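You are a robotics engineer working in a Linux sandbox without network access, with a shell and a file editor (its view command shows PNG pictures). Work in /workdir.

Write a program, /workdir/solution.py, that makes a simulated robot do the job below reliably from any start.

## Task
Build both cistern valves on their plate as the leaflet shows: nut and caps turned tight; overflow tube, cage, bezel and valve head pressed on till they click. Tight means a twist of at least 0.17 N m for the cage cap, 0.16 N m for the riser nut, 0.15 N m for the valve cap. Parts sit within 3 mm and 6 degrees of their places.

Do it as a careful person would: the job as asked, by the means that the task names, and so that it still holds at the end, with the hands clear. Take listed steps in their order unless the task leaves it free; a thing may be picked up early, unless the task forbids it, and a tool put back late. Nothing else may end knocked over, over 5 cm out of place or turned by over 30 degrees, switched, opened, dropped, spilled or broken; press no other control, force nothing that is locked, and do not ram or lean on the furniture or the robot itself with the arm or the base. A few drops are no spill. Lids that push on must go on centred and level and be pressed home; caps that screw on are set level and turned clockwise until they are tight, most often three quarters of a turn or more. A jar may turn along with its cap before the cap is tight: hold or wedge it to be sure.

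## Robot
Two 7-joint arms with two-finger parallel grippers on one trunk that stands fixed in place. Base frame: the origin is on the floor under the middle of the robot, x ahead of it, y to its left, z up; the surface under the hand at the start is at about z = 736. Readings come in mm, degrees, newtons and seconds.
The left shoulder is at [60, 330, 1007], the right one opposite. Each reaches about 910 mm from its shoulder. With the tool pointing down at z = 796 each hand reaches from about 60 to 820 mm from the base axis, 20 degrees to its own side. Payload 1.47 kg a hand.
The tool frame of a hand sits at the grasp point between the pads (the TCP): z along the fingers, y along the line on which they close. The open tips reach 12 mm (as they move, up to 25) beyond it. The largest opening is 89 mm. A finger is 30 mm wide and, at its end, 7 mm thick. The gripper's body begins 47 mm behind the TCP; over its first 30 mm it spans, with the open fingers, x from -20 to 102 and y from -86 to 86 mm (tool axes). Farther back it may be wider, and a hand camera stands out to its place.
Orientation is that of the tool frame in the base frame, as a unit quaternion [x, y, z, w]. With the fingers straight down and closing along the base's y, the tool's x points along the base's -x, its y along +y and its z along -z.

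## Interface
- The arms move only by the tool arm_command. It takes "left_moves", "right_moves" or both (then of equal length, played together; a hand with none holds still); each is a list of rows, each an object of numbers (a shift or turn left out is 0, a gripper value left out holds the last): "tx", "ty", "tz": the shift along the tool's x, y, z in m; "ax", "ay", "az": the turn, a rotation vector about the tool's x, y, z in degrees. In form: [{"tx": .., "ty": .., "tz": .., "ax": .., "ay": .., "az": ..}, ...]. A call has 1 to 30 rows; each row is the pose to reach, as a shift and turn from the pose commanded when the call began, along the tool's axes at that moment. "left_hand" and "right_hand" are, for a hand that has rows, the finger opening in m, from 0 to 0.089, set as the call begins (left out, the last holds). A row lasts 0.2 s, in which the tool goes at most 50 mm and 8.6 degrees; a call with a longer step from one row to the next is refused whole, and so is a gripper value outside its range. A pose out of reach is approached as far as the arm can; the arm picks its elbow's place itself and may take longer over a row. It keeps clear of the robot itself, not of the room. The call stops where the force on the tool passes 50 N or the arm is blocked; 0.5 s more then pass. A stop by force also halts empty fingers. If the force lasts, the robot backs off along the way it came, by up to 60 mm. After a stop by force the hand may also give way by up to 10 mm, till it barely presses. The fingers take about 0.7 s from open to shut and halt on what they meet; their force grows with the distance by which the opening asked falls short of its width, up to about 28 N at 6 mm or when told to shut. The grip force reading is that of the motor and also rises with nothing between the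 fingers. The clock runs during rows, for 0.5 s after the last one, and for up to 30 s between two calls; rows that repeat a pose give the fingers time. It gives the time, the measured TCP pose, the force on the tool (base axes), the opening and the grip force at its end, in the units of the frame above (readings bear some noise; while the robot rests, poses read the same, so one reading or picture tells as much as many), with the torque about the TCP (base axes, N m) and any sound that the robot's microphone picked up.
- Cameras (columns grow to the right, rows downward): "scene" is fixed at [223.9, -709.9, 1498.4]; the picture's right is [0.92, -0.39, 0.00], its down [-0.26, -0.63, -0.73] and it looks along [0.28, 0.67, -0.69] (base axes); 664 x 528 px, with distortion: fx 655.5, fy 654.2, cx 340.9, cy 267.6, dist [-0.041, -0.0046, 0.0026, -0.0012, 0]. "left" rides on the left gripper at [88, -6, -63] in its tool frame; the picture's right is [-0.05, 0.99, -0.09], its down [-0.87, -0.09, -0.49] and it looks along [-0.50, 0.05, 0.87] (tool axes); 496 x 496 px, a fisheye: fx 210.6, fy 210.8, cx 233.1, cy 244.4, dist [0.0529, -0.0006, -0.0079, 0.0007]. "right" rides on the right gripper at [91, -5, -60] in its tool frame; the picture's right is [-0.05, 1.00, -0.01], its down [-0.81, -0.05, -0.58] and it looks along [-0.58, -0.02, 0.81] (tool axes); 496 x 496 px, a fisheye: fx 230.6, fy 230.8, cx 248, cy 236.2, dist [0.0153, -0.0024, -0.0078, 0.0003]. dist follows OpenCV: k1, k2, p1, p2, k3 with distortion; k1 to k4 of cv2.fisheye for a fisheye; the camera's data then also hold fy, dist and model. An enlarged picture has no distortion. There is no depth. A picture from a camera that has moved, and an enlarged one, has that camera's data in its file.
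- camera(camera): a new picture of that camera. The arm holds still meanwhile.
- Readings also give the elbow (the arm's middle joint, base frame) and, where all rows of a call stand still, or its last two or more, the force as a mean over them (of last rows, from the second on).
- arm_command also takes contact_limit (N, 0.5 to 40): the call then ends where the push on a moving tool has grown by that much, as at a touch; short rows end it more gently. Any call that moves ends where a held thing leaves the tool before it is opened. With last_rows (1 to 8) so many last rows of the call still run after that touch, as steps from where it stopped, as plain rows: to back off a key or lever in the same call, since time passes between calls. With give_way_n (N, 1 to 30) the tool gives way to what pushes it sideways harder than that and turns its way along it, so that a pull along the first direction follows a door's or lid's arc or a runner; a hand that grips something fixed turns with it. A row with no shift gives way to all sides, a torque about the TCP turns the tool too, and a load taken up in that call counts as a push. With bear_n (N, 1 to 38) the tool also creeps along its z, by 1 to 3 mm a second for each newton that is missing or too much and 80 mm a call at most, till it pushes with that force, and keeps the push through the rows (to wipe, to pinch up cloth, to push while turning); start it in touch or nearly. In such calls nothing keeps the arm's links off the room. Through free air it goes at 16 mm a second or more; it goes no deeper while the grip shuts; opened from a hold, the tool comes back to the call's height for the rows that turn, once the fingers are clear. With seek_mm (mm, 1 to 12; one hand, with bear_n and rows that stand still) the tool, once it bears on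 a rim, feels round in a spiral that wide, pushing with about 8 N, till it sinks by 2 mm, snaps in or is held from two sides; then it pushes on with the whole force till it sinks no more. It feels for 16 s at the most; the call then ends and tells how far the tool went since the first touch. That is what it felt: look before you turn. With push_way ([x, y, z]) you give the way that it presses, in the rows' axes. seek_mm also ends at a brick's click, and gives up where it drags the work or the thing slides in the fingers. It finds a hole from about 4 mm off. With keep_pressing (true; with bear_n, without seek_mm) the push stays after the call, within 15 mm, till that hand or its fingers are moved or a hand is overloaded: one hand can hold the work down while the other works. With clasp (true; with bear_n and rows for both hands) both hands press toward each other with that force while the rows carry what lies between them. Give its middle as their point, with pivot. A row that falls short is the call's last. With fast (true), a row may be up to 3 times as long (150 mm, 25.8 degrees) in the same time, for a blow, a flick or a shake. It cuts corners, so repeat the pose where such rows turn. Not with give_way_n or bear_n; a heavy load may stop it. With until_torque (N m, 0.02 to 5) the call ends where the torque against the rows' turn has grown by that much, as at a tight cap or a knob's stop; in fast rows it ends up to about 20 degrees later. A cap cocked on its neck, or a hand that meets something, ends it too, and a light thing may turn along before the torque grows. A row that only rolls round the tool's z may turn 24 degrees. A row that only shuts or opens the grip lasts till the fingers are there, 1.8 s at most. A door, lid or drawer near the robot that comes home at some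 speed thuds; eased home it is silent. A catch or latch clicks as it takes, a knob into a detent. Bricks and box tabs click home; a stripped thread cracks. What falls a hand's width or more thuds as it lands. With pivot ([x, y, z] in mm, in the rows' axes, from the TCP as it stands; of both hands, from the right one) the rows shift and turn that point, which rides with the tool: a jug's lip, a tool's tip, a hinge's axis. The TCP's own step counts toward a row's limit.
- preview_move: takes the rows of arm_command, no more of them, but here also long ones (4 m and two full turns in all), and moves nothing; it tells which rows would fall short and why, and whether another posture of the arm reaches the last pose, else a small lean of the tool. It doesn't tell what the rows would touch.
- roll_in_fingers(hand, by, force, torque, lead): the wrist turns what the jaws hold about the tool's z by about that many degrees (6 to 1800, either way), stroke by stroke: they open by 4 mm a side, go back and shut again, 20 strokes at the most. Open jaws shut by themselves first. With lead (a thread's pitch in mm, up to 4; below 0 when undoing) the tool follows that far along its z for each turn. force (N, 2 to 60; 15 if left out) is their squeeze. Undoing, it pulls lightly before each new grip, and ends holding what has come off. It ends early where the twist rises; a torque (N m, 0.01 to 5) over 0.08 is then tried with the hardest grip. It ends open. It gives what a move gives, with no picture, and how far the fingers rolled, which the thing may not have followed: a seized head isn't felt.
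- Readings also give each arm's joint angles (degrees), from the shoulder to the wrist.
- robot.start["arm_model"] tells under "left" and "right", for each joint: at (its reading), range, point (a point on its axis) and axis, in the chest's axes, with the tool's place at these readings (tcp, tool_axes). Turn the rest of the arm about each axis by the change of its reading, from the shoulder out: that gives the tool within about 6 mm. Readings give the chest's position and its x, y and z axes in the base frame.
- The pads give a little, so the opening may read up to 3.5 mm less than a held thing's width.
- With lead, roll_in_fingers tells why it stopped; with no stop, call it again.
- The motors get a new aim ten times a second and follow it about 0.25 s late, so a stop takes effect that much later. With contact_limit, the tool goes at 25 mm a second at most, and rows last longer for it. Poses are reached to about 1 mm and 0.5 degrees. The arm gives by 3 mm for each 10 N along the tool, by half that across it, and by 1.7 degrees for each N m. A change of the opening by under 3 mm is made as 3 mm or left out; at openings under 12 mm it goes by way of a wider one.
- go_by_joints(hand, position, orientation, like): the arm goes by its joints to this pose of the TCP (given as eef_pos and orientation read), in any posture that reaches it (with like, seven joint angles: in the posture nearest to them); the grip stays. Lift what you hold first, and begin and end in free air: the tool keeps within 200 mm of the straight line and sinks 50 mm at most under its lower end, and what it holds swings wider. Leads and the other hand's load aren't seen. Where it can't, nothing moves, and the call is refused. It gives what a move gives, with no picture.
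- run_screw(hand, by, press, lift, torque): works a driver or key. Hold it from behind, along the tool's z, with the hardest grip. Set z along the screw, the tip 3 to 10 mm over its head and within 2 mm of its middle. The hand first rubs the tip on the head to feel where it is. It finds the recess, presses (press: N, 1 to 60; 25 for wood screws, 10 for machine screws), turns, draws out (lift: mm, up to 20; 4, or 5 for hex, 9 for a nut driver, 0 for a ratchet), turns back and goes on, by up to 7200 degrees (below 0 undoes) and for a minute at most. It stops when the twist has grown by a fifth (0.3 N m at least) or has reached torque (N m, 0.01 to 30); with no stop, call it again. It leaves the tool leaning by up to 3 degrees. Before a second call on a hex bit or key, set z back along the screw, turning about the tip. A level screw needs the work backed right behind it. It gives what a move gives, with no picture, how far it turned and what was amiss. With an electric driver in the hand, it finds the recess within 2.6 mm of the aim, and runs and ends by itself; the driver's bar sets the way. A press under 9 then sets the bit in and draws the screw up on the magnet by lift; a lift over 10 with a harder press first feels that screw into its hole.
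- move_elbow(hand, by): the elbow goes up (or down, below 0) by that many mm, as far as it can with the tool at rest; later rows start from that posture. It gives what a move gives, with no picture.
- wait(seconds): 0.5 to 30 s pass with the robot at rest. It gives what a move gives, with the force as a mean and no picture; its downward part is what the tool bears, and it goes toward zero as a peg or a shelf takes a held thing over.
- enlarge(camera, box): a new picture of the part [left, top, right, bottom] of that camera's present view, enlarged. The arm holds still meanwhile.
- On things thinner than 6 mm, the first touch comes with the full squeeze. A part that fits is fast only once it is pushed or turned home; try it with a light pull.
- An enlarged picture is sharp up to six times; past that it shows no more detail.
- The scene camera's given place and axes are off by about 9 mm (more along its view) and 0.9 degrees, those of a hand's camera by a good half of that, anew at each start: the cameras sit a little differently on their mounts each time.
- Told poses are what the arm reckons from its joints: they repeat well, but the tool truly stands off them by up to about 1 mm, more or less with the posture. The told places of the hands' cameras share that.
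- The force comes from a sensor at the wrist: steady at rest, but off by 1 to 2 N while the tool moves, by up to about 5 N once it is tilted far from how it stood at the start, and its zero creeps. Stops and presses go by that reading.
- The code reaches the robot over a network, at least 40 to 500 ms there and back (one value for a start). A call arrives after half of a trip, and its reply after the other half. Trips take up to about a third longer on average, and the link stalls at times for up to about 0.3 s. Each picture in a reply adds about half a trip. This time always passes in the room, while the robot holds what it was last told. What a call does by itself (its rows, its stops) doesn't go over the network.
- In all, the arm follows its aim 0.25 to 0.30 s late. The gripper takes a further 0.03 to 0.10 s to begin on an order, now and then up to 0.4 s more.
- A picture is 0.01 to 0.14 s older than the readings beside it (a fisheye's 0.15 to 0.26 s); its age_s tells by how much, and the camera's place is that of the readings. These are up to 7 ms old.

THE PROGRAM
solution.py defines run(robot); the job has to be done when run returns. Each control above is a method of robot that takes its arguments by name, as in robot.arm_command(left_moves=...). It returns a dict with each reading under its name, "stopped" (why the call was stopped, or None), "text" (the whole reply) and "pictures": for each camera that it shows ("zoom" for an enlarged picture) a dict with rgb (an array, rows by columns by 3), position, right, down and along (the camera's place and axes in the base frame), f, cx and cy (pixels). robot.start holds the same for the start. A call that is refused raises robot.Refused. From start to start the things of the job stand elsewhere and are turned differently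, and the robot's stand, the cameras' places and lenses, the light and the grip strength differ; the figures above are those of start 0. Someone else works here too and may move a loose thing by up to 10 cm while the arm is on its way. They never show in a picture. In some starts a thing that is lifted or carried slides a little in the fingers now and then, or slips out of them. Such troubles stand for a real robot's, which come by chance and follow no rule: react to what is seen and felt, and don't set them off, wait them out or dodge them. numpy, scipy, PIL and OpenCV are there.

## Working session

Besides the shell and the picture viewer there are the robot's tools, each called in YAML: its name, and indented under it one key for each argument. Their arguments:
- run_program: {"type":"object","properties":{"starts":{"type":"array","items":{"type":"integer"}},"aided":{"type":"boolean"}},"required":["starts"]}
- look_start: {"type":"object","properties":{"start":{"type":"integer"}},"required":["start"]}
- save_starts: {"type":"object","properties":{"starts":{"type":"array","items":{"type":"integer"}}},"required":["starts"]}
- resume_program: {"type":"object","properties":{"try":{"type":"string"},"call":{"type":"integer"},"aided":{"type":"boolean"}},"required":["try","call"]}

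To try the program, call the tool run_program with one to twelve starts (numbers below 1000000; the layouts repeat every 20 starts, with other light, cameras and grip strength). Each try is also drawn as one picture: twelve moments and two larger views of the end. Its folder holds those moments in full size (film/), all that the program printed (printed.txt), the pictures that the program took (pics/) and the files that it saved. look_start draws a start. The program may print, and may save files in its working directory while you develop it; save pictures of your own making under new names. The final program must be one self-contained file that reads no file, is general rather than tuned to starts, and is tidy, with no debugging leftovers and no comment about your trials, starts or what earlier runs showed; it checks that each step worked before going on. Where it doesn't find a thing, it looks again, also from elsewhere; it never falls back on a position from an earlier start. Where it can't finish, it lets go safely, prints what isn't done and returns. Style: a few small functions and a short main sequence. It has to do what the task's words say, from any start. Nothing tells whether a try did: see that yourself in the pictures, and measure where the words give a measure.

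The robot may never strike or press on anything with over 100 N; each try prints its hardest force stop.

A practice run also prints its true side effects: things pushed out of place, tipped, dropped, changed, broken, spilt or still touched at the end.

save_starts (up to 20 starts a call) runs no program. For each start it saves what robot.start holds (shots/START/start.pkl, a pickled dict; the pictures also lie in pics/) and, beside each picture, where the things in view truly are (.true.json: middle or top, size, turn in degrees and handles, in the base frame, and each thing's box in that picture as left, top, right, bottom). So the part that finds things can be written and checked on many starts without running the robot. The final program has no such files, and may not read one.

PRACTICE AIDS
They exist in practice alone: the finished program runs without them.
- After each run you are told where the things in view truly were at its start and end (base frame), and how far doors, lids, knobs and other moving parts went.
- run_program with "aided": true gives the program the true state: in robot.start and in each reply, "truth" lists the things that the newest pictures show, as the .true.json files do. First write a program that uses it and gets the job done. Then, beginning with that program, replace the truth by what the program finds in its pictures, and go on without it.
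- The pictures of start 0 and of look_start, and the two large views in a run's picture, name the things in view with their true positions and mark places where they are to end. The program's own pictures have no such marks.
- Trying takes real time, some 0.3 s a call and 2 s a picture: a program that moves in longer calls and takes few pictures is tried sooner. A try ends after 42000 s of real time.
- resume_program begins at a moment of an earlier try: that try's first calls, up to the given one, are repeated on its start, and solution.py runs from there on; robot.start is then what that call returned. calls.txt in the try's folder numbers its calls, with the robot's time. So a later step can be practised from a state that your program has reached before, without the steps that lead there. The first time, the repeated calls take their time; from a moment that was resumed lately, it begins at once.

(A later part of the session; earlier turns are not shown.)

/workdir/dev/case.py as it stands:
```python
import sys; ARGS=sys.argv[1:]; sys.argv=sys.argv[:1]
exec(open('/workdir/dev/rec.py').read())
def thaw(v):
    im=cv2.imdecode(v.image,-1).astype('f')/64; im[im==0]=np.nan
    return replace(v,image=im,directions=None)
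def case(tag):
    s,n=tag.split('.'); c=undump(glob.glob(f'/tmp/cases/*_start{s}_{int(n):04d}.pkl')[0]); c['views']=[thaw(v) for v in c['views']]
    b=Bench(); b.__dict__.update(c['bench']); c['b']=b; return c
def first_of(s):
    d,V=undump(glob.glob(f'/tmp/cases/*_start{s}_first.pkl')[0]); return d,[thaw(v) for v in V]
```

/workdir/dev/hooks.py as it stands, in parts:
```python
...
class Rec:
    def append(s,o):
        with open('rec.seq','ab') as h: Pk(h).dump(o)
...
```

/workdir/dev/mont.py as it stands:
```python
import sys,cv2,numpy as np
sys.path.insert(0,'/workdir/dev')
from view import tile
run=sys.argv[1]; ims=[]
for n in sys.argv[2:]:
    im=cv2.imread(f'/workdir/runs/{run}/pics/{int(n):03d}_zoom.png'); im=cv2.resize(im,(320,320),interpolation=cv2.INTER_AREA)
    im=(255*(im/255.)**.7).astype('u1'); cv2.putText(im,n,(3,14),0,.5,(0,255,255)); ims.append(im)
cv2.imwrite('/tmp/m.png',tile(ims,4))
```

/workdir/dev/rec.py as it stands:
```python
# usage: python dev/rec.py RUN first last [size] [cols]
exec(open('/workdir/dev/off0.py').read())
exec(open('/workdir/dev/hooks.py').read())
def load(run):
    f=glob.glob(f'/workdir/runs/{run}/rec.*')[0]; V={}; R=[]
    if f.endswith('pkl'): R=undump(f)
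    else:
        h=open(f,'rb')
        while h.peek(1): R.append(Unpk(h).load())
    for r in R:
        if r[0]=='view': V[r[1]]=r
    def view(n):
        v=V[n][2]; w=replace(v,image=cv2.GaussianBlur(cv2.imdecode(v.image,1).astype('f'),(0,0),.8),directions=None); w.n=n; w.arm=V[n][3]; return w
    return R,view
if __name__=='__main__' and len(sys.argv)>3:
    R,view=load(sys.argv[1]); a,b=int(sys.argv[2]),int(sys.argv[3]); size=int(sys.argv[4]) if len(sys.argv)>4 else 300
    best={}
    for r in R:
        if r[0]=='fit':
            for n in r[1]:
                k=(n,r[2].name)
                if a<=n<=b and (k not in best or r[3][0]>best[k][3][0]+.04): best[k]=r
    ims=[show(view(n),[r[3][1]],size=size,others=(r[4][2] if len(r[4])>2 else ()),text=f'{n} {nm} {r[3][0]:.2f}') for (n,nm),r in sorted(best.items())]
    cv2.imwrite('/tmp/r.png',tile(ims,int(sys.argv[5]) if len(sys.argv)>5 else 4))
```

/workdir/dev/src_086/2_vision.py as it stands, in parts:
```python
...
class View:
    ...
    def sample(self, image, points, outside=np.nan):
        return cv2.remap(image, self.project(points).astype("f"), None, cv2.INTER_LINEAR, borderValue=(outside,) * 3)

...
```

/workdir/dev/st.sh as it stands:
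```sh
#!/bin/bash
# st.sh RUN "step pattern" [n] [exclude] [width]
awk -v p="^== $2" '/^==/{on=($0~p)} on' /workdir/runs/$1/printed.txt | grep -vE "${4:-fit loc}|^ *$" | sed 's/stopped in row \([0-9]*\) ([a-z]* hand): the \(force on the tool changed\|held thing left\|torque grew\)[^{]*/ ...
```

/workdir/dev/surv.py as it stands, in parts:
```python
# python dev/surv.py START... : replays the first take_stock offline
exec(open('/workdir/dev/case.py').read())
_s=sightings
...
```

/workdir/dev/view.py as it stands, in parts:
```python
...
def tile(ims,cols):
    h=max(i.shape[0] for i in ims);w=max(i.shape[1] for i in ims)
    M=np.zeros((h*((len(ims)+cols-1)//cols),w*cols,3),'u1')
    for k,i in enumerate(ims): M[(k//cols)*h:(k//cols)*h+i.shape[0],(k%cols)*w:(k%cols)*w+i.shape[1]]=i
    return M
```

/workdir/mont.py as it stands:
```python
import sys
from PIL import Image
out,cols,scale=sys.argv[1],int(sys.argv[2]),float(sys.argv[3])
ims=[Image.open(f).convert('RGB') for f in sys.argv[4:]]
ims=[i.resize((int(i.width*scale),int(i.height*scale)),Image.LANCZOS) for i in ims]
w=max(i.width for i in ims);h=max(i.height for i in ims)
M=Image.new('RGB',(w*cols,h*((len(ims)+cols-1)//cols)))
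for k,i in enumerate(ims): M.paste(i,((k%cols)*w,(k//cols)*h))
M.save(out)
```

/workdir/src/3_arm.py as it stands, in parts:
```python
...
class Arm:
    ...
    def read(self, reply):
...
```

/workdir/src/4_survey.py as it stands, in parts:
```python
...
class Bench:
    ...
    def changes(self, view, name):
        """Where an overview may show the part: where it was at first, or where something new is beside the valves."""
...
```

```bash
cd /workdir; python dev/drops.py 091; dev/st.sh 091_start139 "cone washer" 70
```

```text
091_start138 washer@125:D114,did not come along.,gone×3 | seal:D71 | filter:D115 | tube:D116 | spacer:D131 | stop:D120 | diaphragm@1771:D186,nowhere×2 | centre:D183

091_start139 washer@125:is not on its valve.,ng,noway,ng,noway,ng,noway,ng,noway,ng,noway,ng,noway,FAIL | seal@339:D102,gone | filter@445:D102,ng | tube:D46 | pipe@729:D127,ng,noway,ng,noway,ng,noway,ng,noway,ng,noway,nowhere,FAIL | half:D120 | nut:D42 | spacer:D95 | stop:D55 | full:D88 | fill:D43 | cage@1335:left arm did not get where it should.,D43 | head:D74 | cap:D119 | diaphragm:D114 | bezel:D61 | cap:D96 | ring:D54 | centre:D95

091_start140 washer@126:D102,gone×6,FAIL | seal@428:D101,gone | filter:D102 | tube:D103 | pipe:D54 | half@786:gone,D102 | nut:D103 | spacer:D59 | stop:D101 | full:D102 | fill:D103 | cage@1326:D62,left arm, on its way, : held thing left tool | head:D42 | cap:D101 | diaphragm@1618:D133,fingers missed .,ng,no room to set  down.,left arm, on its way, : held thing left tool | bezel:D48 | cap:D78 | ring:D57 | centre:D133

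091_start141 seal:D108 | pipe:D43 | nut@545:D119,right arm, on its way, : held thing left too | stop:D83 | full:right arm, on its way, : held thing left too | fill:D122 | head:D61 | cap:D105 | ring@1954:D115,left arm, on its way, : held thing left tool

53 3
== cone washer at call 125 197s
 grip left [403.67 67.94 766.82] [0. 0. 37.33] w 27.7 22 cone washer
 measure cone washer left 0.77 col 0.5 [-0.44 -2.47 0.64]
 #136 223s arm_ l {'contact_limit': 3} 11 [400.6 68.1 771.4] F [0.2 0.0 0.4] M [0.0 0.03 0.0] w 49.6 0.0 row8 force on the tool changed 
 press #138 [2. 757.04] 64.0:6(-2,-1) 64.2:1(-1,0) drift [0.1 -0.3]
 TOUCH cone washer left 1.16 table 1.09
 close cone washer 27.7 -4.9
 LOAD cone washer left 0.82 [-0.2 -0.12 0.07]
 held [-0.43 -0.18 27.] [0.44 0.34] [([-1.8 -1.5 -6.1] 0)]
 measure inlet left 0.76 [0.77 -0.19 0.73]
 LOAD cone washer left 0.79 [0.17 -0.21 0.02]
 held [-0.61 0.01 26.97] [0.68 0.57] [([-1.6 -0.1 -6.2] 0)]
 #154 245s arm_ l {'contact_limit': 3} 1 [489.1 12.5 840.3] F [1.0 0.3 0.2] M [-0.02 0.06 -0.01] w 22.4 3.4 row1 held thing left 
 lower #159 [24.14 36.14] 38.7<0.7> 37.7<0.5> 36.7<0.4> 36.0<0.5>0(1) 35.9<0.4>2(1) 34.2<0.5>2(1) 34.1<0.4>2(1) 32.9<0.4>3(2) end [0.02 0.11]
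 press #165 [10. 821.31] 28.8:2(-0,-0) 26.3:2(0,1) 24.6:2(-0,0) 22.7:2(-0,-0) 20.4:1(-1,-0) 20.3:0(-1,-1) drift [-0.8 0.5]
 washer w 22.4 of 27.7 [-1.02 0.95 -13.02]
 #171 untwist left [32.8 -4.2 3.5 95.2 0.3 89.1 -0.5] None
 #182 285s arm_ l {'contact_limit': 3} 10 [489.1 11.5 839.6] F [0.5 -0.7 0.6] M [0.05 0.06 -0.01] w 22.4 0.2 row3 force on the tool changed 
 lower #182 [-40.14 0. -36.14] 2.2<0.2> 1.5<0.2>0(1) 0.3<0.9> 0.2<0.2> -1.0<0.2> -1.9<0.2> -3.0<0.4> -3.9<0.8> -6.1<0.8>1(1) end [0.73 -0.4]
 press #190 [14. 798.41] 32.2:3(0,-1) 31.5:6(-1,0) 31.3:7(1,0) 31.0:10(-1,0) 30.5:12(-0,1) 30.0:13(1,0) 29.3:16(-0,1) 29.8:1(2,0) drift [0.7 0.5]
 #191 297s arm_ l {'contact_limit': 8} 3 [489.5 12.7 840.0] F [1.0 0.3 0.6] M [-0.04 0.09 -0.01] w 22.4 0.1 row3 held thing left 
 fit [194] 0.28 inlet [488.95 12.46 751.94] ax[0. -0.] s0.961
 after 0.54 col 5.2 [-0.38 -0.23 -4.04] left cone washer hid 0.28
At the cone washer: the cone washer is not on its valve.
 fit [197] 0.28 inlet [489.26 12.46 751.91] ax[0. -0.] s0.961
 after 0.63 col 5.0 [0.4 0.27 -5.49] left cone washer hid 0.28
find 2 None
numpy/linalg/_linalg.py:2828: RuntimeWarning: overflow encountered in multiply
 s = (x.conj() * x).real
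find 4 cone washer [918.49 438.51 755.11] ax[-0.85 -0.01 -0.53] s0.961
 NOGRIP cone washer [918.49 438.51 755.11] ax[-0.85 -0.01 -0.53] s0.961
At the cone washer: no way to take the cone washer.
find 2 cone washer [1007.49 -112.55 755.6] ax[-0.8 -0.02 -0.6] s0.961
 NOGRIP cone washer [1007.49 -112.55 755.6] ax[-0.8 -0.02 -0.6] s0.961
At the cone washer: no way to take the cone washer.
 fit [256] 0.26 inlet [489. 12.66 752.1] ax[0. -0.] s0.961
 after 0.52 col 5.0 [0.22 -0.3 -4.27] left cone washer hid 0.26
find 2 cone washer [917.59 257.21 752.78] ax[0.86 0.02 0.5] s0.961
 NOGRIP cone washer [917.59 257.21 752.78] ax[0.86 0.02 0.5] s0.961
At the cone washer: no way to take the cone washer.
 fit [279] 0.27 inlet [489.16 12.54 752.03] ax[0. -0.] s0.961
 after 0.54 col 5.2 [-0.07 -0.25 -4.13] left cone washer hid 0.27
find 2 cone washer [1009.05 -159.19 755.32] ax[-0.86 -0.05 -0.5] s0.961
 NOGRIP cone washer [1009.05 -159.19 755.32] ax[-0.86 -0.05 -0.5] s0.961
At the cone washer: no way to take the cone washer.
 fit [298] 0.30 inlet [489.09 12.6 752.06] ax[0. -0.] s0.961
 after 0.50 col 5.3 [0.03 -0.29 -4.44] left cone washer hid 0.30
find 2 cone washer [928.1 69.34 755.22] ax[-0.86 -0.03 -0.51] s0.961
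 NOGRIP cone washer [928.1 69.34 755.22] ax[-0.86 -0.03 -0.51] s0.961
At the cone washer: no way to take the cone washer.
 fit [321] 0.29 inlet [489.39 12.34 751.87] ax[0. -0.] s0.961
 after 0.58 col 5.1 [0.4 -0.23 -4.49] left cone washer hid 0.29
find 2 cone washer [942.47 410.03 755.26] ax[0.21 -0.87 -0.44] s0.961
 NOGRIP cone washer [942.47 410.03 755.26] ax[0.21 -0.87 -0.44] s0.961
At the cone washer: no way to take the cone washer.
Stopped the cone washer could not be fitted
```

```bash
cd /workdir; ls runs/091_start139/pics | head -100 | tr '\n' ' ' | sed 's/_zoom.png//g'; python dev/mont.py 091_start139 133 142 145 148 149 194 197 256 279 298 321 2>&1 | tail -1; grep -n "TRUE\|LOAD" runs/091_start139/printed.txt | head -5
```

```text
000_left.json 000_left.png 000_right.json 000_right.png 000_scene.json 000_scene.png 009_zoom.json 009 010_zoom.json 010 011_zoom.json 011 012_zoom.json 012 013_zoom.json 013 015_zoom.json 015 018_zoom.json 018 020_zoom.json 020 023_zoom.json 023 025_zoom.json 025 028_zoom.json 028 030_zoom.json 030 032_zoom.json 032 034_zoom.json 034 038_zoom.json 038 039_zoom.json 039 040_zoom.json 040 041_zoom.json 041 042_zoom.json 042 043_zoom.json 043 047_zoom.json 047 048_zoom.json 048 049_zoom.json 049 050_zoom.json 050 051_zoom.json 051 052_zoom.json 052 056_zoom.json 056 057_zoom.json 057 058_zoom.json 058 059_zoom.json 059 060_zoom.json 060 061_zoom.json 061 065_zoom.json 065 066_zoom.json 066 067_zoom.json 067 068_zoom.json 068 069_zoom.json 069 070_zoom.json 070 077_zoom.json 077 079_zoom.json 079 082_zoom.json 082 084_zoom.json 084 087_zoom.json 087 089_zoom.json 089 091_zoom.json 091 093_zoom.json 093 096_zoom.json 096 
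37:  LOAD cone washer left 0.82 [-0.2  -0.12  0.07]
42:  LOAD cone washer left 0.79 [ 0.17 -0.21  0.02]
103:  LOAD outlet seal right 0.78 [ 0.07 -0.03  0.04]
109:  LOAD outlet seal right 0.13 [ 0.49 -0.01 -2.46]
123:  LOAD outlet seal right 0.83 [ 0.23 -0.21 -0.98]
```

```bash
cd /workdir; dev/st.sh 091_start140 "cone washer" 70 | cut -c1-170; dev/st.sh 091_start138 "cone washer" 70 | cut -c1-170
```

```text
== cone washer at call 126 181s
 grip right [451.02 -97.94 767.76] [-0. -0. 49.31] w 27.7 22 cone washer
 measure cone washer right 0.83 col 0.3 [0.93 0.64 -0.31]
 #135 199s arm_ r {'contact_limit': 3} 11 [451.2 -97.3 759.2] F [-0.1 0.2 0.1] M [-0.03 -0.03 0.0] w 49.1 0.1 row8 force on the tool changed 
 press #137 [2. 757.03] 63.4:3(1,-1) 63.5:-0(-0,-0) drift [-0.2 -0.2]
 TOUCH cone washer right 0.47 table 0.39
 close cone washer 27.7 -3.1
 close cone washer 27.7 -3.5
 LOAD cone washer right 0.82 [0.08 -0.19 -0.12]
 held [-0.22 0.08 27.59] [0.38 -0.16] [([0.0 -1.0 4.4] 0)]
 TESTDROP cone washer [448.67 -93.56 842.] ax[-0. 0.16] s0.961 height 102
 #145 209s arm_ r {'right_hand': 0.0382} 2 [441.6 -84.8 865.0] F [-0.3 0.0 -0.4] M [0.0 -0.05 0.0] w 37.8 0.2 {'heard': 'thud'}
At the cone washer: the right arm on its way test drop.
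 LOAD cone washer right 0.03 [0.04 -0.01 0.01]
 held [-0.22 0.08 27.59] [0.38 -0.16] [([-28.7 19.3 105.3] 180)]
find 2 cone washer [471.88 -105.2 748.54] ax[0. -0. -1.] s0.961
 grip right [468.24 -100.86 772.41] [-28.34 -23.78 100.7] w 27.7 14 cone washer
 measure cone washer right 0.83 col 0.1 [0.07 0.99 -0.03]
 close cone washer 27.7 -5.1
 close cone washer 27.7 -3.5
 LOAD cone washer right 0.81 [0. -0.02 0.12]
 held [10.03 0. 22.86] [34.68 -0.05] [([-0.2 0.6 5.4] 180)]
 spot [493.61 -512.53 750.64] [68.37 24.86 132.65]
 #186 290s arm_ r {'contact_limit': 3} 19 [493.3 -513.1 763.9] F [1.2 -0.8 1.8] M [-0.21 -0.04 0.13] w 24.6 1.5 row16 force on the tool changed 
 grip right [485.55 -489.49 767.53] [0. 0. 0.55] w 27.7 22 cone washer
 #192 untwist right [-19.0 -5.0 -1.4 98.2 0.1 86.8 -0.1] None
 measure cone washer right 0.05 col 1.8 [-4.54 -4.76 -9.14]
At the cone washer: the cone washer is not where it was.
find 2 cone washer [468. -461.82 747.63] ax[0. -0. -1.] s0.961
 grip right [473.33 -463.76 771.5] [12.65 34.77 -2.07] w 27.7 22 cone washer
 measure cone washer right 0.80 col 0.6 [-0.61 0.62 0.39]
 close cone washer 27.7 -3.5
 LOAD cone washer right 0.83 [-0.23 -0.16 0.6]
 held [10.01 -0.24 22.37] [34.7 0.13] [([1.3 0.4 5.1] 180)]
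 spot [489.07 -513.27 750.52] [71.66 12.46 123.44]
 #235 382s arm_ r {'contact_limit': 3} 19 [488.3 -513.8 764.0] F [1.5 -1.0 2.0] M [-0.21 0.02 0.18] w 24.2 2.7 row14 force on the tool changed 
 grip right [484.5 -489.61 767.53] [0. -0. -39.39] w 27.7 22 cone washer
 measure cone washer right 0.23 col 1.6 [-9.03 -12.79 7.8]
At the cone washer: the cone washer is not where it was.
 fit [247] 0.32 inlet [502.38 -12.66 751.46] ax[0. -0.] s0.961
 after 0.63 col 6.0 [-0.12 0.48 -3.5] right cone washer hid 0.32
numpy/linalg/_linalg.py:2828: RuntimeWarning: overflow encountered in multi
 s = (x.conj() * x).real
find 2 cone washer [480.61 -465.41 747.67] ax[0. -0. -1.] s0.961
 grip right [485.94 -467.35 771.54] [12.65 34.77 -2.13] w 27.7 22 cone washer
 measure cone washer right 0.81 col 0.8 [-0.17 0.37 0.3]
 close cone washer 27.7 -5.1
 #279 452s arm_ r {'right_hand': 0.0233} 1 [485.4 -467.7 767.5] F [1.3 0.7 -0.2] M [-0.06 0.18 0.1] w 23.8 2.1 row1 held thing left 
 close cone washer 27.7 -3.9
 LOAD cone washer right 0.83 [-0.38 -0.04 0.14]
 held [9.85 -0.38 22.23] [34.52 -0.03] [([1.7 -0.4 4.6] 180)]
 spot [489.19 -513.06 750.54] [71.83 12.71 123.2]
 #286 468s arm_ r {'contact_limit': 3} 19 [488.8 -513.2 764.0] F [1.3 -1.1 0.7] M [-0.06 0.04 0.16] w 23.8 2.3 row14 force on the tool changed 
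 grip right [484.92 -489.22 767.53] [0. 0. 40.54] w 27.7 22 cone washer
 measure cone washer right 0.26 col 1.1 [-13.95 -2.9 5.27]
At the cone washer: the cone washer is not where it was.
 fit [297] 0.35 inlet [502.1 -13.13 751.32] ax[0. 0.] s0.961
 after 0.23 col 7.4 [-0.26 -0.01 -0.12] right cone washer hid 0.35
find 2 cone washer [464.59 -470.36 747.65] ax[0. -0. -1.] s0.961
 grip right [469.92 -472.3 771.51] [12.65 34.77 -0.86] w 27.7 22 cone washer
 measure cone washer right 0.80 col 0.8 [-0.83 0.72 0.47]
 close cone washer 27.7 -3.5
 LOAD cone washer right 0.81 [-0.05 -0.1 -0.]
 held [9.4 -0.05 22.69] [34.58 0.17] [([1.7 0.4 4.6] 180)]
 spot [488.91 -513.42 751.13] [71.79 12.59 123.42]
 #328 549s arm_ r {'contact_limit': 3} 19 [488.8 -513.6 764.1] F [1.4 -1.0 0.5] M [-0.05 0.03 0.18] w 24.2 2.7 row15 force on the tool changed 
 grip right [485.2 -489.26 767.53] [0. -0. -79.47] w 27.7 22 cone washer
 measure cone washer right 0.29 col 1.8 [5.96 -13.1 15.74]
At the cone washer: the cone washer is not where it was.
 fit [340] 0.45 inlet [502.15 -12.78 751.6] ax[0. 0.] s0.961
== cone washer at call 125 181s
 grip right [674.42 -86.88 766.79] [-0. -0. -81.59] w 30.9 22 cone washer
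 measure cone washer right 0.64 col 0.7 [-0.25 0.08 -1.87]
 #134 198s arm_ r {'contact_limit': 3} 11 [674.9 -86.6 758.6] F [-0.2 -0.2 0.6] M [0.04 -0.01 0.0] w 53.2 0.1 row8 force on the tool changed 
 press #137 [2. 754.17] 61.4:2(2,0) 61.3:6(0,-0) 61.4:1(0,-0) drift [-0.5 -0.3]
 TOUCH cone washer right 1.19 table -0.01
 close cone washer 30.9 -3.7
 LOAD cone washer right 0.82 [0.37 -0.48 0.21]
 held [-1.4 0.36 27.16] [0.03 0.13] [([-0.4 0.9 3.4] 0)]
 TESTDROP cone washer [503.17 -70.33 852.9] ax[-0.17 -0.15] s1.071 height 114
 #148 216s arm_ r {'right_hand': 0.0412} 2 [488.5 -67.6 879.9] F [0.0 -0.1 0.0] M [0.02 0.0 0.01] w 40.7 0.1 {'heard': 'thud'}
At the cone washer: the right arm on its way test drop.
 LOAD cone washer right 0.10 [-0.03 -0.01 -7.99]
 held [-1.4 0.36 27.16] [0.03 0.13] [([12.6 -9.6 110.3] 133)]
find 2 cone washer [472.96 -58.53 756.21] ax[0.72 -0.03 -0.69] s1.071
 grip right [480.55 -66.18 776.38] [17.89 11.15 -47.03] w 30.9 22 cone washer
 measure cone washer right 0.82 col 0.4 [0.03 0.03 -1.19]
 close cone washer 30.9 -2.5
 close cone washer 30.9 -2.9
 #185 280s arm_ r {'right_hand': 0.0265} 1 [478.5 -70.9 772.0] F [-0.7 -1.5 0.4] M [-0.04 0.01 0.01] w 27.6 2.2 row1 held thing left 
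 close cone washer 30.9 -3.3
 LOAD cone washer right 0.20 [0.31 -0.22 -4.17]
 held [-3.01 -0. 23.23] [49.7 -0.] [([52.7 51.9 41.0] 180)]
At the cone washer: the cone washer did not come along.
 LOAD cone washer right 0.21 [0.29 -0.24 -4.13]
 held [-3.01 -0. 23.23] [49.7 -0.] []
find 2 cone washer [422.2 -115.67 748.23] ax[0. -0. -1.] s1.071
 grip right [423.16 -121.16 771.14] [36.44 6.42 -109.9] w 30.9 22 cone washer
 measure cone washer right 0.77 col 0.6 [0.13 0.57 0.09]
 close cone washer 30.9 -5.7
 close cone washer 30.9 -4.9
 LOAD cone washer right 0.80 [-0.14 -0.21 0.37]
 held [9.3 -0.15 21.86] [34.56 -0.26] [([0.4 -1.6 4.0] 180)]
 spot [560.85 -465. 751.24] [71.8 12.63 114.7]
 #226 376s arm_ r {'contact_limit': 3} 19 [560.5 -465.8 764.9] F [-0.2 -0.3 0.4] M [-0.03 -0.01 -0.03] w 26.0 3.0 row14 force on the tool changed 
 grip right [556.56 -442.37 766.12] [0. 0. 2.75] w 30.9 22 cone washer
 measure cone washer right 0.22 col 2.3 [-5.91 -7.8 -10.16]
At the cone washer: the cone washer is not where it was.
 #238 untwist right [33.4 -4.8 -0.9 97.8 -0.2 87.1 0.0] None
 fit [241] 0.49 inlet [542.51 -23.69 751.28] ax[0. -0.] s1.071
 after 0.45 col 6.3 [-0.61 0.47 -3.72] right cone washer hid 0.49
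numpy/linalg/_linalg.py:2828: RuntimeWarning: overflow encountered in multi
 s = (x.conj() * x).real
find 2 cone washer [552.4 -413.68 747.52] ax[0. -0. -1.] s1.071
 grip right [557.22 -410.89 770.42] [-18.5 32.04 39.24] w 30.9 22 cone washer
 measure cone washer right 0.04 col 2.7 [-6.37 0.17 -2.53]
At the cone washer: the cone washer is not where it was.
 fit [266] 0.36 inlet [543.1 -24.21 751.34] ax[0. -0.] s1.071
 after 0.24 col 7.3 [-0.41 -0.17 -0.45] right cone washer hid 0.36
find 2 cone washer [626.09 -461.05 747.92] ax[0. 0. -1.] s1.071
 grip right [626.09 -466.61 770.82] [37. 0. -76.43] w 30.9 22 cone washer
 measure cone washer right 0.81 col 0.5 [-0.28 0.83 0.]
 close cone washer 30.9 -5.3
 close cone washer 30.9 -5.3
 close cone washer 30.9 -3.7
 LOAD cone washer right 0.81 [0.07 0.06 -0.03]
 held [9.35 0.07 21.48] [34.48 -0.08] [([0.3 -1.1 3.1] 180)]
 spot [517.21 -439.46 751.04] [68.54 25.15 123.32]
 #312 525s arm_ r {'contact_limit': 3} 19 [516.9 -439.9 765.1] F [-0.2 0.2 -0.2] M [0.01 0.0 -0.03] w 27.2 0.7 row14 force on the tool changed 
 grip right [509.17 -417.85 766.12] [0. 0. 1.07] w 30.9 22 cone washer
 measure cone washer right 0.16 col 2.3 [-7.8 10.5 11.65]
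At the cone washer: the cone washer is not where it was.
 fit [323] 0.46 inlet [542.7 -23.74 751.29] ax[0. -0.] s1.071
 after 0.47 col 6.5 [-0.57 0.44 -3.89] right cone washer hid 0.46
find 2 cone washer [539.22 -402.36 756.54] ax[-0.33 0.94 0.01] s1.071
 grip right [535.1 -390. 772.44] [-28.05 -9.2 116.45] w 30.9 22 cone washer
 measure cone washer right 0.83 col 0.5 [-0.34 0.19 -0.73]
 #348 594s arm_ r {'right_hand': 0.0265} 1 [534.1 -390.7 769.1] F [-0.3 0.0 0.3] M [-0.01 -0.01 0.0] w 26.7 2.7 row1 held thing left 
 close cone washer 30.9 -4.2
 LOAD cone washer right 0.85 [0.33 0.6 -0.75]
```

```bash
cd /workdir; ls runs/091_start139/pics | grep png | awk -F_ '$1>125 && $1<330 {printf "%s ", $1}'; python dev/mont.py 091_start139 $(ls runs/091_start139/pics | grep png | awk -F_ '$1>125 && $1<199 && length($1)==3 {printf "%s ", $1}') 256 279 298 321
```

```text
126 127 128 129 155 158 168 172 175 176 225 228 232 233 234 235 236 237 242 243 244 245 246 247 253 254 255 256 257 258 264 265 266 267 268 269 275 276 277 278 279 280 283 284 285 286 287 288 292 297 298 299 300 301 302 308 309 310 311 312 313 317 320 321 322 323 324 325 328 329 
```

View /tmp/m.png

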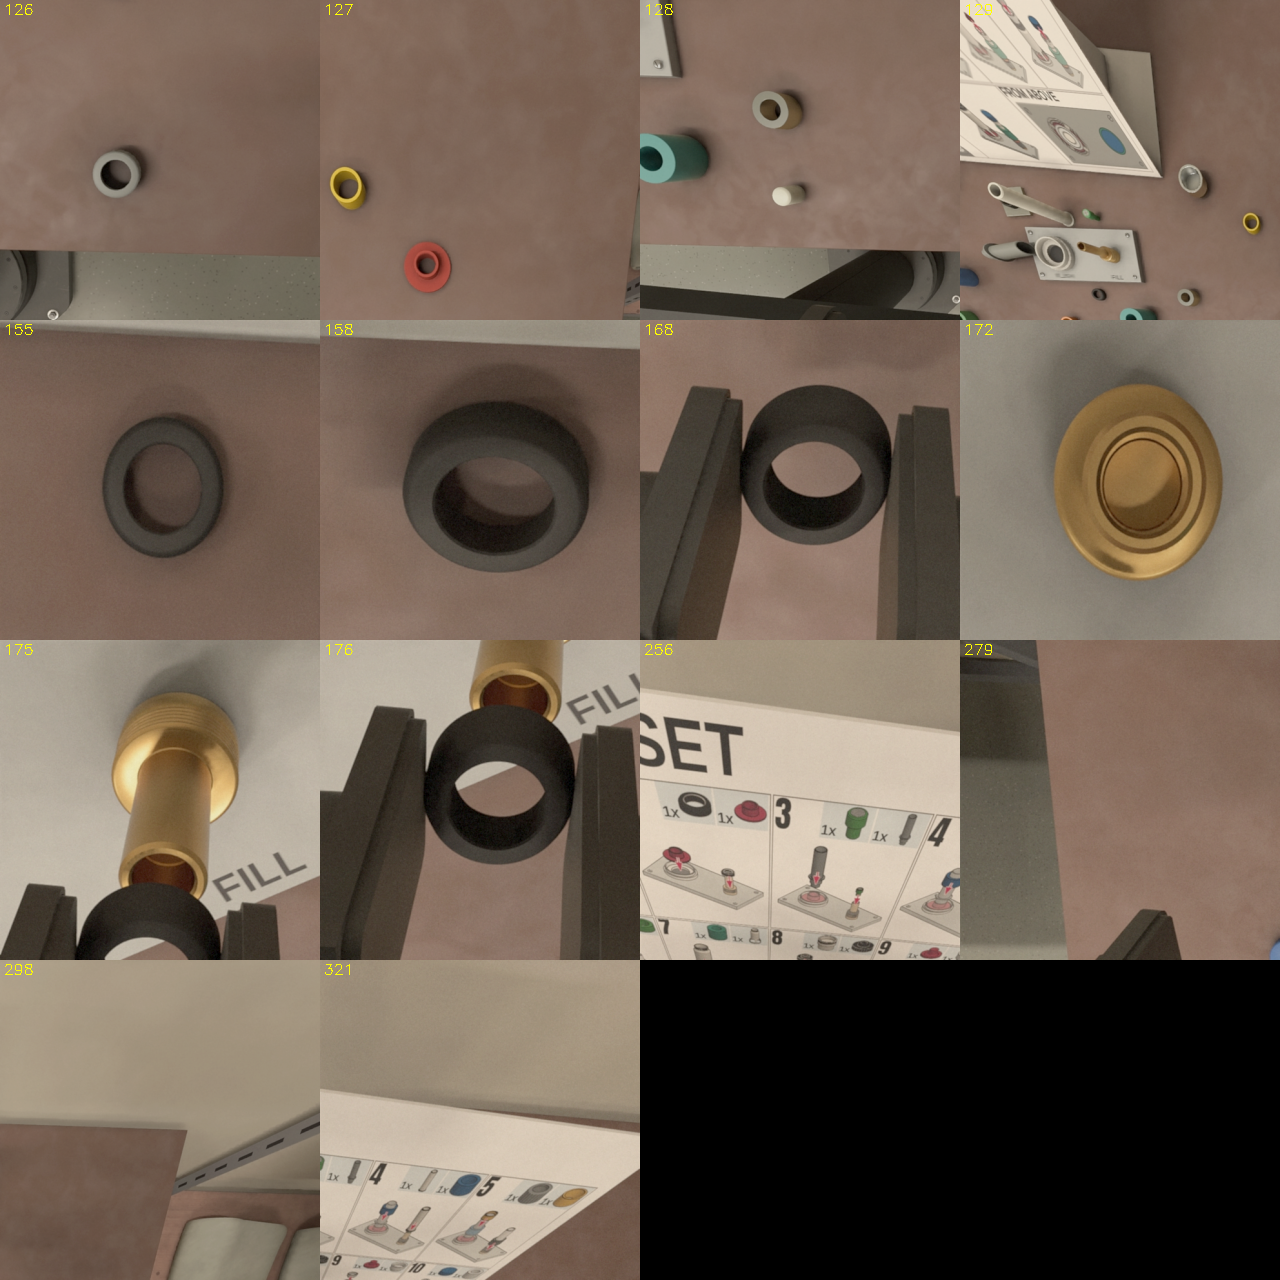

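```bash
cd /workdir; python dev/mont.py 091_start139 225 228 292 317; python - <<'E'
import sys; sys.argv=sys.argv[:1]
exec(open('/workdir/dev/rec.py').read())
R,view=load('091_start139')
for r in R:
    if r[0]=='view' and 140<r[1]<260:
        print(r[1],[ (x['centre'],x.get('tilt'),x['foot_top_z'],x['size']) for x in r[4] or [] if x['name']=='cone washer'],end=';')
E
```

```text
142 [([402.0, 70.0, 781.0], 0, [778.0, 785.0], [28.0, 28.0, 7.0])];145 [([418.0, 63.0, 854.0], 0, [850.0, 858.0], [28.0, 28.0, 7.0])];148 [([491.0, 13.0, 835.0], 0, [831.0, 839.0], [28.0, 28.0, 7.0])];149 [([491.0, 13.0, 835.0], 0, [831.0, 839.0], [28.0, 28.0, 7.0])];194 [([493.0, 15.0, 811.0], 42, [799.0, 823.0], [28.0, 28.0, 7.0])];197 [([493.0, 15.0, 811.0], 42, [799.0, 823.0], [28.0, 28.0, 7.0])];200 [([493.0, 15.0, 811.0], 42, [799.0, 823.0], [28.0, 28.0, 7.0])];201 [([493.0, 15.0, 811.0], 42, [799.0, 823.0], [28.0, 28.0, 7.0])];202 [([493.0, 15.0, 811.0], 42, [799.0, 823.0], [28.0, 28.0, 7.0])];203 [([493.0, 15.0, 811.0], 42, [799.0, 823.0], [28.0, 28.0, 7.0])];204 [([493.0, 15.0, 811.0], 42, [799.0, 823.0], [28.0, 28.0, 7.0])];205 [([493.0, 15.0, 811.0], 42, [799.0, 823.0], [28.0, 28.0, 7.0])];210 [([493.0, 15.0, 811.0], 42, [799.0, 823.0], [28.0, 28.0, 7.0])];211 [([493.0, 15.0, 811.0], 42, [799.0, 823.0], [28.0, 28.0, 7.0])];212 [([493.0, 15.0, 811.0], 42, [799.0, 823.0], [28.0, 28.0, 7.0])];213 [([493.0, 15.0, 811.0], 42, [799.0, 823.0], [28.0, 28.0, 7.0])];214 [([493.0, 15.0, 811.0], 42, [799.0, 823.0], [28.0, 28.0, 7.0])];215 [([493.0, 15.0, 811.0], 42, [799.0, 823.0], [28.0, 28.0, 7.0])];220 [([493.0, 15.0, 811.0], 42, [799.0, 823.0], [28.0, 28.0, 7.0])];221 [([493.0, 15.0, 811.0], 42, [799.0, 823.0], [28.0, 28.0, 7.0])];222 [([493.0, 15.0, 811.0], 42, [799.0, 823.0], [28.0, 28.0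, 7.0])];223 [([493.0, 15.0, 811.0], 42, [799.0, 823.0], [28.0, 28.0, 7.0])];224 [([493.0, 15.0, 811.0], 42, [799.0, 823.0], [28.0, 28.0, 7.0])];225 [([493.0, 15.0, 811.0], 42, [799.0, 823.0], [28.0, 28.0, 7.0])];230 [([493.0, 15.0, 811.0], 42, [799.0, 823.0], [28.0, 28.0, 7.0])];231 [([493.0, 15.0, 811.0], 42, [799.0, 823.0], [28.0, 28.0, 7.0])];232 [([493.0, 15.0, 811.0], 42, [799.0, 823.0], [28.0, 28.0, 7.0])];233 [([493.0, 15.0, 811.0], 42, [799.0, 823.0], [28.0, 28.0, 7.0])];234 [([493.0, 15.0, 811.0], 42, [799.0, 823.0], [28.0, 28.0, 7.0])];235 [([493.0, 15.0, 811.0], 42, [799.0, 823.0], [28.0, 28.0, 7.0])];240 [([493.0, 15.0, 811.0], 42, [799.0, 823.0], [28.0, 28.0, 7.0])];241 [([493.0, 15.0, 811.0], 42, [799.0, 823.0], [28.0, 28.0, 7.0])];242 [([493.0, 15.0, 811.0], 42, [799.0, 823.0], [28.0, 28.0, 7.0])];243 [([493.0, 15.0, 811.0], 42, [799.0, 823.0], [28.0, 28.0, 7.0])];244 [([493.0, 15.0, 811.0], 42, [799.0, 823.0], [28.0, 28.0, 7.0])];245 [([493.0, 15.0, 811.0], 42, [799.0, 823.0], [28.0, 28.0, 7.0])];248 [([493.0, 15.0, 811.0], 42, [799.0, 823.0], [28.0, 28.0, 7.0])];249 [([493.0, 15.0, 811.0], 42, [799.0, 823.0], [28.0, 28.0, 7.0])];250 [([493.0, 15.0, 811.0], 42, [799.0, 823.0], [28.0, 28.0, 7.0])];251 [([493.0, 15.0, 811.0], 42, [799.0, 823.0], [28.0, 28.0, 7.0])];252 [([493.0, 15.0, 811.0], 42, [799.0, 823.0], [28.0, 28.0, 7.0])];253 [([493.0, 15.0, 811.0], 42, [799.0, 823.0], [28.0, 28.0, 7.0])];256 [([493.0, 15.0, 811.0], 42, [799.0, 823.0], [28.0, 28.0, 7.0])];
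```

View /tmp/m.png

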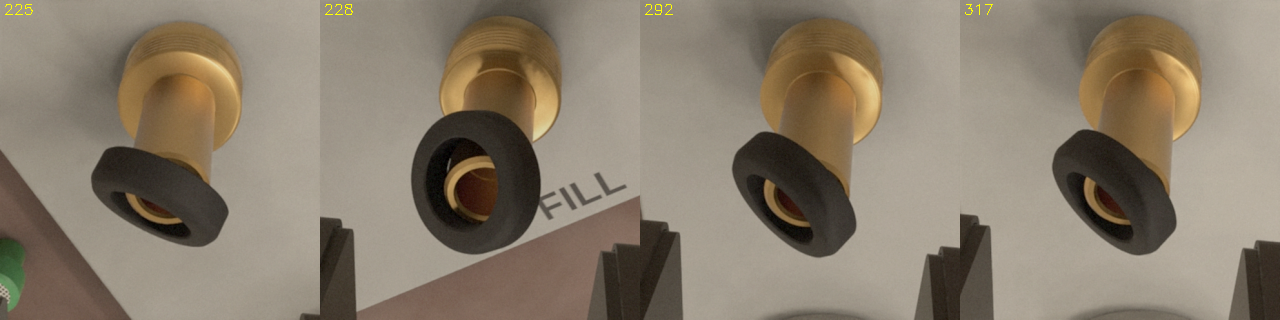

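```bash
cd /workdir; for r in 07[5-9] 08[0-6]; do for d in runs/${r}_*; do n=$(grep -c "is tight at" $d/printed.txt); e=$(grep -h "^At the\|^Stopped\|too high\|click is missing" $d/printed.txt | sed 's/^At the //; s/the //g; s/stopped in row [0-9]* ([a-z]* hand)//; s/ arm, on its way, : held thing left tool.*/ WAY/' | cut -c1-50 | uniq -c | awk '{$1=($1>1?$1"x":""); print}' | head -8 | tr '\n' '|'); [ $(wc -l < $d/calls.txt 2>/dev/null || echo 0) -gt 1000 -o -n "$e" ] && echo "${d:5:3}.${d:14} $n $e"; done; done 2>/dev/null
```

```text
075.48 0 
076.53 0 2x centre button: left arm was stopped on its way.|
077.25 0  fill float: fill float is not where it was.| valve head: right arm was stopped on its way.|6x valve head: fingers missed valve head.|
077.44 0  outlet seal: outlet seal is not where it was.|
077.45 0  outlet seal: outlet seal is not where it was.| riser pipe: left arm was stopped on its way.| riser nut: left arm was stopped on its way.| riser nut: right arm did not get where it should.| riser nut: riser nut is not where it was.|
077.47 0 
077.48 0 
077.49 0  grit filter: grit filter is not where it was.|2x cage cap: a snap fit came loose.|
077.50 0  fill float: right arm was stopped on its way.| fill float: fill float is not where it was.|5x fill float: fill float is nowhere to be seen.|
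077.51 0  valve head: valve head is not where it was.| cage cap: a snap fit came loose.|
077.52 0  cone washer: cone washer is not where it was.| cage cap: a snap fit came loose.|
077.54 0 
077.55 0  cone washer: cone washer did not come along.| The riser nut sits too high.| riser nut: row 1 steps farther than a row can; not| riser nut: riser nut is nowhere to be seen.|2x riser nut: row 1 steps farther than a row can; not| riser nut: riser nut is nowhere to be seen.| riser nut: row 1 steps farther than a row can; not|
077.57 0  overflow tube: left arm was stopped on its way.| valve cage: valve cage does not go on.|
078.55 0 
079.25 0  valve cage: valve cage has slipped.|3x valve cage: left arm did not get where it should.| valve cage: valve cage is not where it was.|
079.58 0 
079.60 0  valve cap: left arm was stopped on its way.|
079.61 0 
079.62 0  riser nut: riser nut is not where it was.| cage cap: a snap fit came loose.|
079.63 0  button bezel: button bezel is not where it was.|
079.64 0  float spacer: float spacer is not where it was.|
079.66 0  valve cage: valve cage has slipped.| valve cage: valve cage does not go on.| valve cage: valve cage is not where it was.| valve cage: valve cage does not go on.| valve cage: valve cage is not where it was.| valve cage: valve cage does not go on.| valve cage: valve cage is not where it was.|
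079.71 0 7x valve cap: no way to turn valve cap.|
079.73 0  cage cap: a snap fit came loose.|
079.75 0  overflow tube: left arm did not get where it shoul| cage cap: left arm was stopped on its way.|
079.78 0 
080.65 0 
080.66 0  riser nut: riser nut is not where it was.| cage cap: a snap fit came loose.| valve cap: right arm was stopped on its way.|
080.67 0  full flush float: left arm was stopped on its way.| cage cap: right arm was stopped on its way.| cage cap: a snap fit came loose.|
080.68 0  outlet seal: outlet seal did not come along.| float stop: float stop is not where it was.|
080.69 0  cage cap: a snap fit came loose.| diaphragm: diaphragm is not where it was.|
080.70 0 7x valve cage: right arm did not get into free air.|
080.71 0  half flush float: right arm was stopped on its way| half flush float: half flush float is not where it| full flush float: left arm was stopped on its way.| ring button: left arm was stopped on its way.|
080.72 0 
080.74 0  cage cap: left arm was stopped on its way.|
080.76 0 
080.77 0 
080.79 0  valve cage: left arm did not get where it should.| cage cap: a snap fit came loose.|
081.70 0  valve cage: right arm did not get where it should.| valve cage: valve cage does not go on.|
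082.100 0  overflow tube: right arm was stopped on its way.|2x half flush float: half flush float is not where it| full flush float: right arm was stopped on its way| valve cage: left arm was stopped on its way.| button bezel: left arm was stopped on its way.|2x button bezel: button bezel is not where it was.|
082.101 0 
082.102 0 
082.103 0 
082.104 0  outlet seal: outlet seal is not where it was.| overflow tube: overflow tube is not where it was.| cage cap: a snap fit came loose.|
082.105 0 
082.106 0  overflow tube: left arm was stopped on its way.|
082.107 0  cage cap: a snap fit came loose.|
082.108 0  grit filter: grit filter is not where it was.|
082.109 0  riser nut: right hand did not get to riser nut.|
083.110 3 
083.111 3 
083.112 3  button bezel: right WAY|
083.113 3  outlet seal: outlet seal is not where it was.| grit filter: grit filter is not on its valve.|
083.114 3  riser nut: riser nut is not where it was.|
083.115 0  grit filter: grit filter is not where it was.| overflow tube: left WAY| overflow tube: overflow tube is not where it was.|5x overflow tube: overflow tube is nowhere to be seen| Stopped: overflow tube could not be fitted. Not fi|
083.116 3 
083.117 3  cone washer: cone washer is not where it was.|
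083.118 3 
083.119 3  valve cage: left arm did not get where it should.| cage cap: a snap fit came loose.|
084.115 0  cone washer: cone washer is not where it was.| grit filter: right arm did not get where it should|4x grit filter: no way to take grit filter.|2x grit filter: grit filter is nowhere to be seen.|
085.115 3  cone washer: cone washer is not where it was.| overflow tube: left WAY| valve cage: valve cage is not where it was.| cage cap: a snap fit came loose.|
085.80 3  half flush float: half flush float is not where it| valve cage: left arm did not get where it should.|
085.81 3  valve cage: left WAY|
085.82 3 
085.83 3 
085.84 0  overflow tube: left WAY| overflow tube: overflow tube is nowhere to be seen| overflow tube: no way to take overflow tube.|2x overflow tube: overflow tube is not where it was.| overflow tube: no way to take overflow tube.| overflow tube: overflow tube is nowhere to be seen|
085.85 3  valve head: right WAY|
085.86 3  grit filter: grit filter is not where it was.| valve cap: valve cap does not go on.|
085.87 0  outlet seal: outlet seal has slipped.| overflow tube: right WAY|4x overflow tube: overflow tube is not where it was.|2x overflow tube: overflow tube is nowhere to be seen|
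085.88 3 
085.89 3  riser nut: right hand did not get to riser nut.|
085.90 3  outlet seal: outlet seal is not where it was.| cage cap: a snap fit came loose.|
086.120 2  cage cap: a snap fit came loose.|
086.121 2  overflow tube: left WAY| full flush float: right WAY|
086.124 0  cone washer: cone washer has slipped.| cone washer: no way to take cone washer.| cone washer: cone washer is not where it was.| cone washer: no way to take cone washer.|3x cone washer: cone washer is not where it was.| Stopped: cone washer could not be fitted. Not fitt|
086.125 2  The outlet seal sits too high.| outlet seal: right hand did not feel table.| cage cap: a snap fit came loose.|
086.126 0  cone washer: cone washer is not on its valve.|2x cone washer: cone washer is not where it was.| cone washer: no way to take cone washer.|2x cone washer: cone washer is not where it was.| cone washer: something is in way to cone washer.| Stopped: cone washer could not be fitted. Not fitt|
086.128 2  riser pipe: right arm did not get where it should.| valve cage: valve cage is not where it was.|
086.129 2  riser nut: right hand did not get to riser nut.|
```

```bash
cd /workdir; export OMP_NUM_THREADS=1; python dev/cases.py 091_start139 2>&1 | tail; cat > /tmp/ch.py <<'E'
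exec(open('/workdir/dev/case.py').read())
tag=ARGS[0]; c=case(tag); b=c['b']; name=c['name']; d,F=first_of(tag[:3]); b.first_views,b.first_places=F,d['loose']
ims=[]
for v in c['views'][:int(ARGS[1])]:
    m=b.changes(v,name); im=np.nan_to_num(v.sample(v.image,b.ground)); im=(255*(np.clip(im,0,255)/255)**.7).astype('u1')
    im[m&~ndimage.binary_erosion(m,iterations=2)]=(255,0,255)
    i,j=np.nonzero(im.sum(2)); ims.append(cv2.resize(im[i.min():i.max(),j.min():j.max()][::-1,::-1,::-1],(600,500)))
cv2.imwrite('/tmp/m.png',tile(ims,2))
E
ls /tmp/cases | grep 091 | head -5; python /tmp/ch.py 139.205 4; dev/st.sh 091_start139 "riser pipe" 30 | cut -c1-170
```

```text
139 205 cone washer [493.0, 15.0] z59 t42 plate3 got 598 527 492 542 435 597
139 366 outlet seal got [492. -73.]
139 758 riser pipe [593.0, 259.0] z3 t92 plate88 got 1 2 2 2 2 none
139 1043 riser nut got [ 362. -391.]
139 1453 valve head got [569. 522.]
139 1844 valve cap got [567. 143.]
091_start139_0205.pkl
091_start139_0366.pkl
091_start139_0413.pkl
091_start139_0475.pkl
091_start139_0658.pkl
== riser pipe at call 729 1555s
 grip left [579.38 594.25 823.03] [0. 0. 3.03] w 23.6 22 riser pipe
 measure riser pipe left 0.86 col 1.0 [-0.08 -0.19 1.32]
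 close riser pipe 23.6 -0.5
 LOAD riser pipe left 0.83 [-0.27 -0.03 -0.19]
 held [0.08 -0.27 82.03] [0.34 0.16] [([0.7 -0.6 -5.6] 0)]
 TESTDROP riser pipe [531.1 284.17 867.76] ax[0.33 -0.17] s0.961 height 127
 #748 1588s arm_ l {'left_hand': 0.0371} 2 [524.7 244.8 944.2] F [0.0 1.0 -0.6] M [-0.15 0.0 0.0] w 37.2 0.0 {'heard': 'thud'}
At the riser pipe: the left arm on its way test drop.
 LOAD riser pipe left 0.03 [-0.14 -0. 0.]
 held [0.08 -0.27 82.03] [0.34 0.16] [([-68.0 -14.1 137.5] 92)]
find 2 riser pipe [548.49 259.38 755.07] ax[1. -0.02 -0.04] s0.961
 NOGRIP riser pipe [548.49 259.38 755.07] ax[1. -0.02 -0.04] s0.961
At the riser pipe: no way to take the riser pipe.
find 2 riser pipe [547.93 259. 756.52] ax[1. -0.01 -0.04] s0.961
 NOGRIP riser pipe [547.93 259. 756.52] ax[1. -0.01 -0.04] s0.961
At the riser pipe: no way to take the riser pipe.
find 2 riser pipe [548.18 259.06 756.33] ax[1. -0.01 -0.04] s0.961
 NOGRIP riser pipe [548.18 259.06 756.33] ax[1. -0.01 -0.04] s0.961
At the riser pipe: no way to take the riser pipe.
find 2 riser pipe [548.29 259.04 756.07] ax[1. -0.01 -0.04] s0.961
 NOGRIP riser pipe [548.29 259.04 756.07] ax[1. -0.01 -0.04] s0.961
At the riser pipe: no way to take the riser pipe.
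find 2 None
find 4 None
find 6 None
find 8 riser pipe [548.2 259.08 755.73] ax[1. -0.02 -0.04] s0.961
 NOGRIP riser pipe [548.2 259.08 755.73] ax[1. -0.02 -0.04] s0.961
At the riser pipe: no way to take the riser pipe.
find 2 None
```

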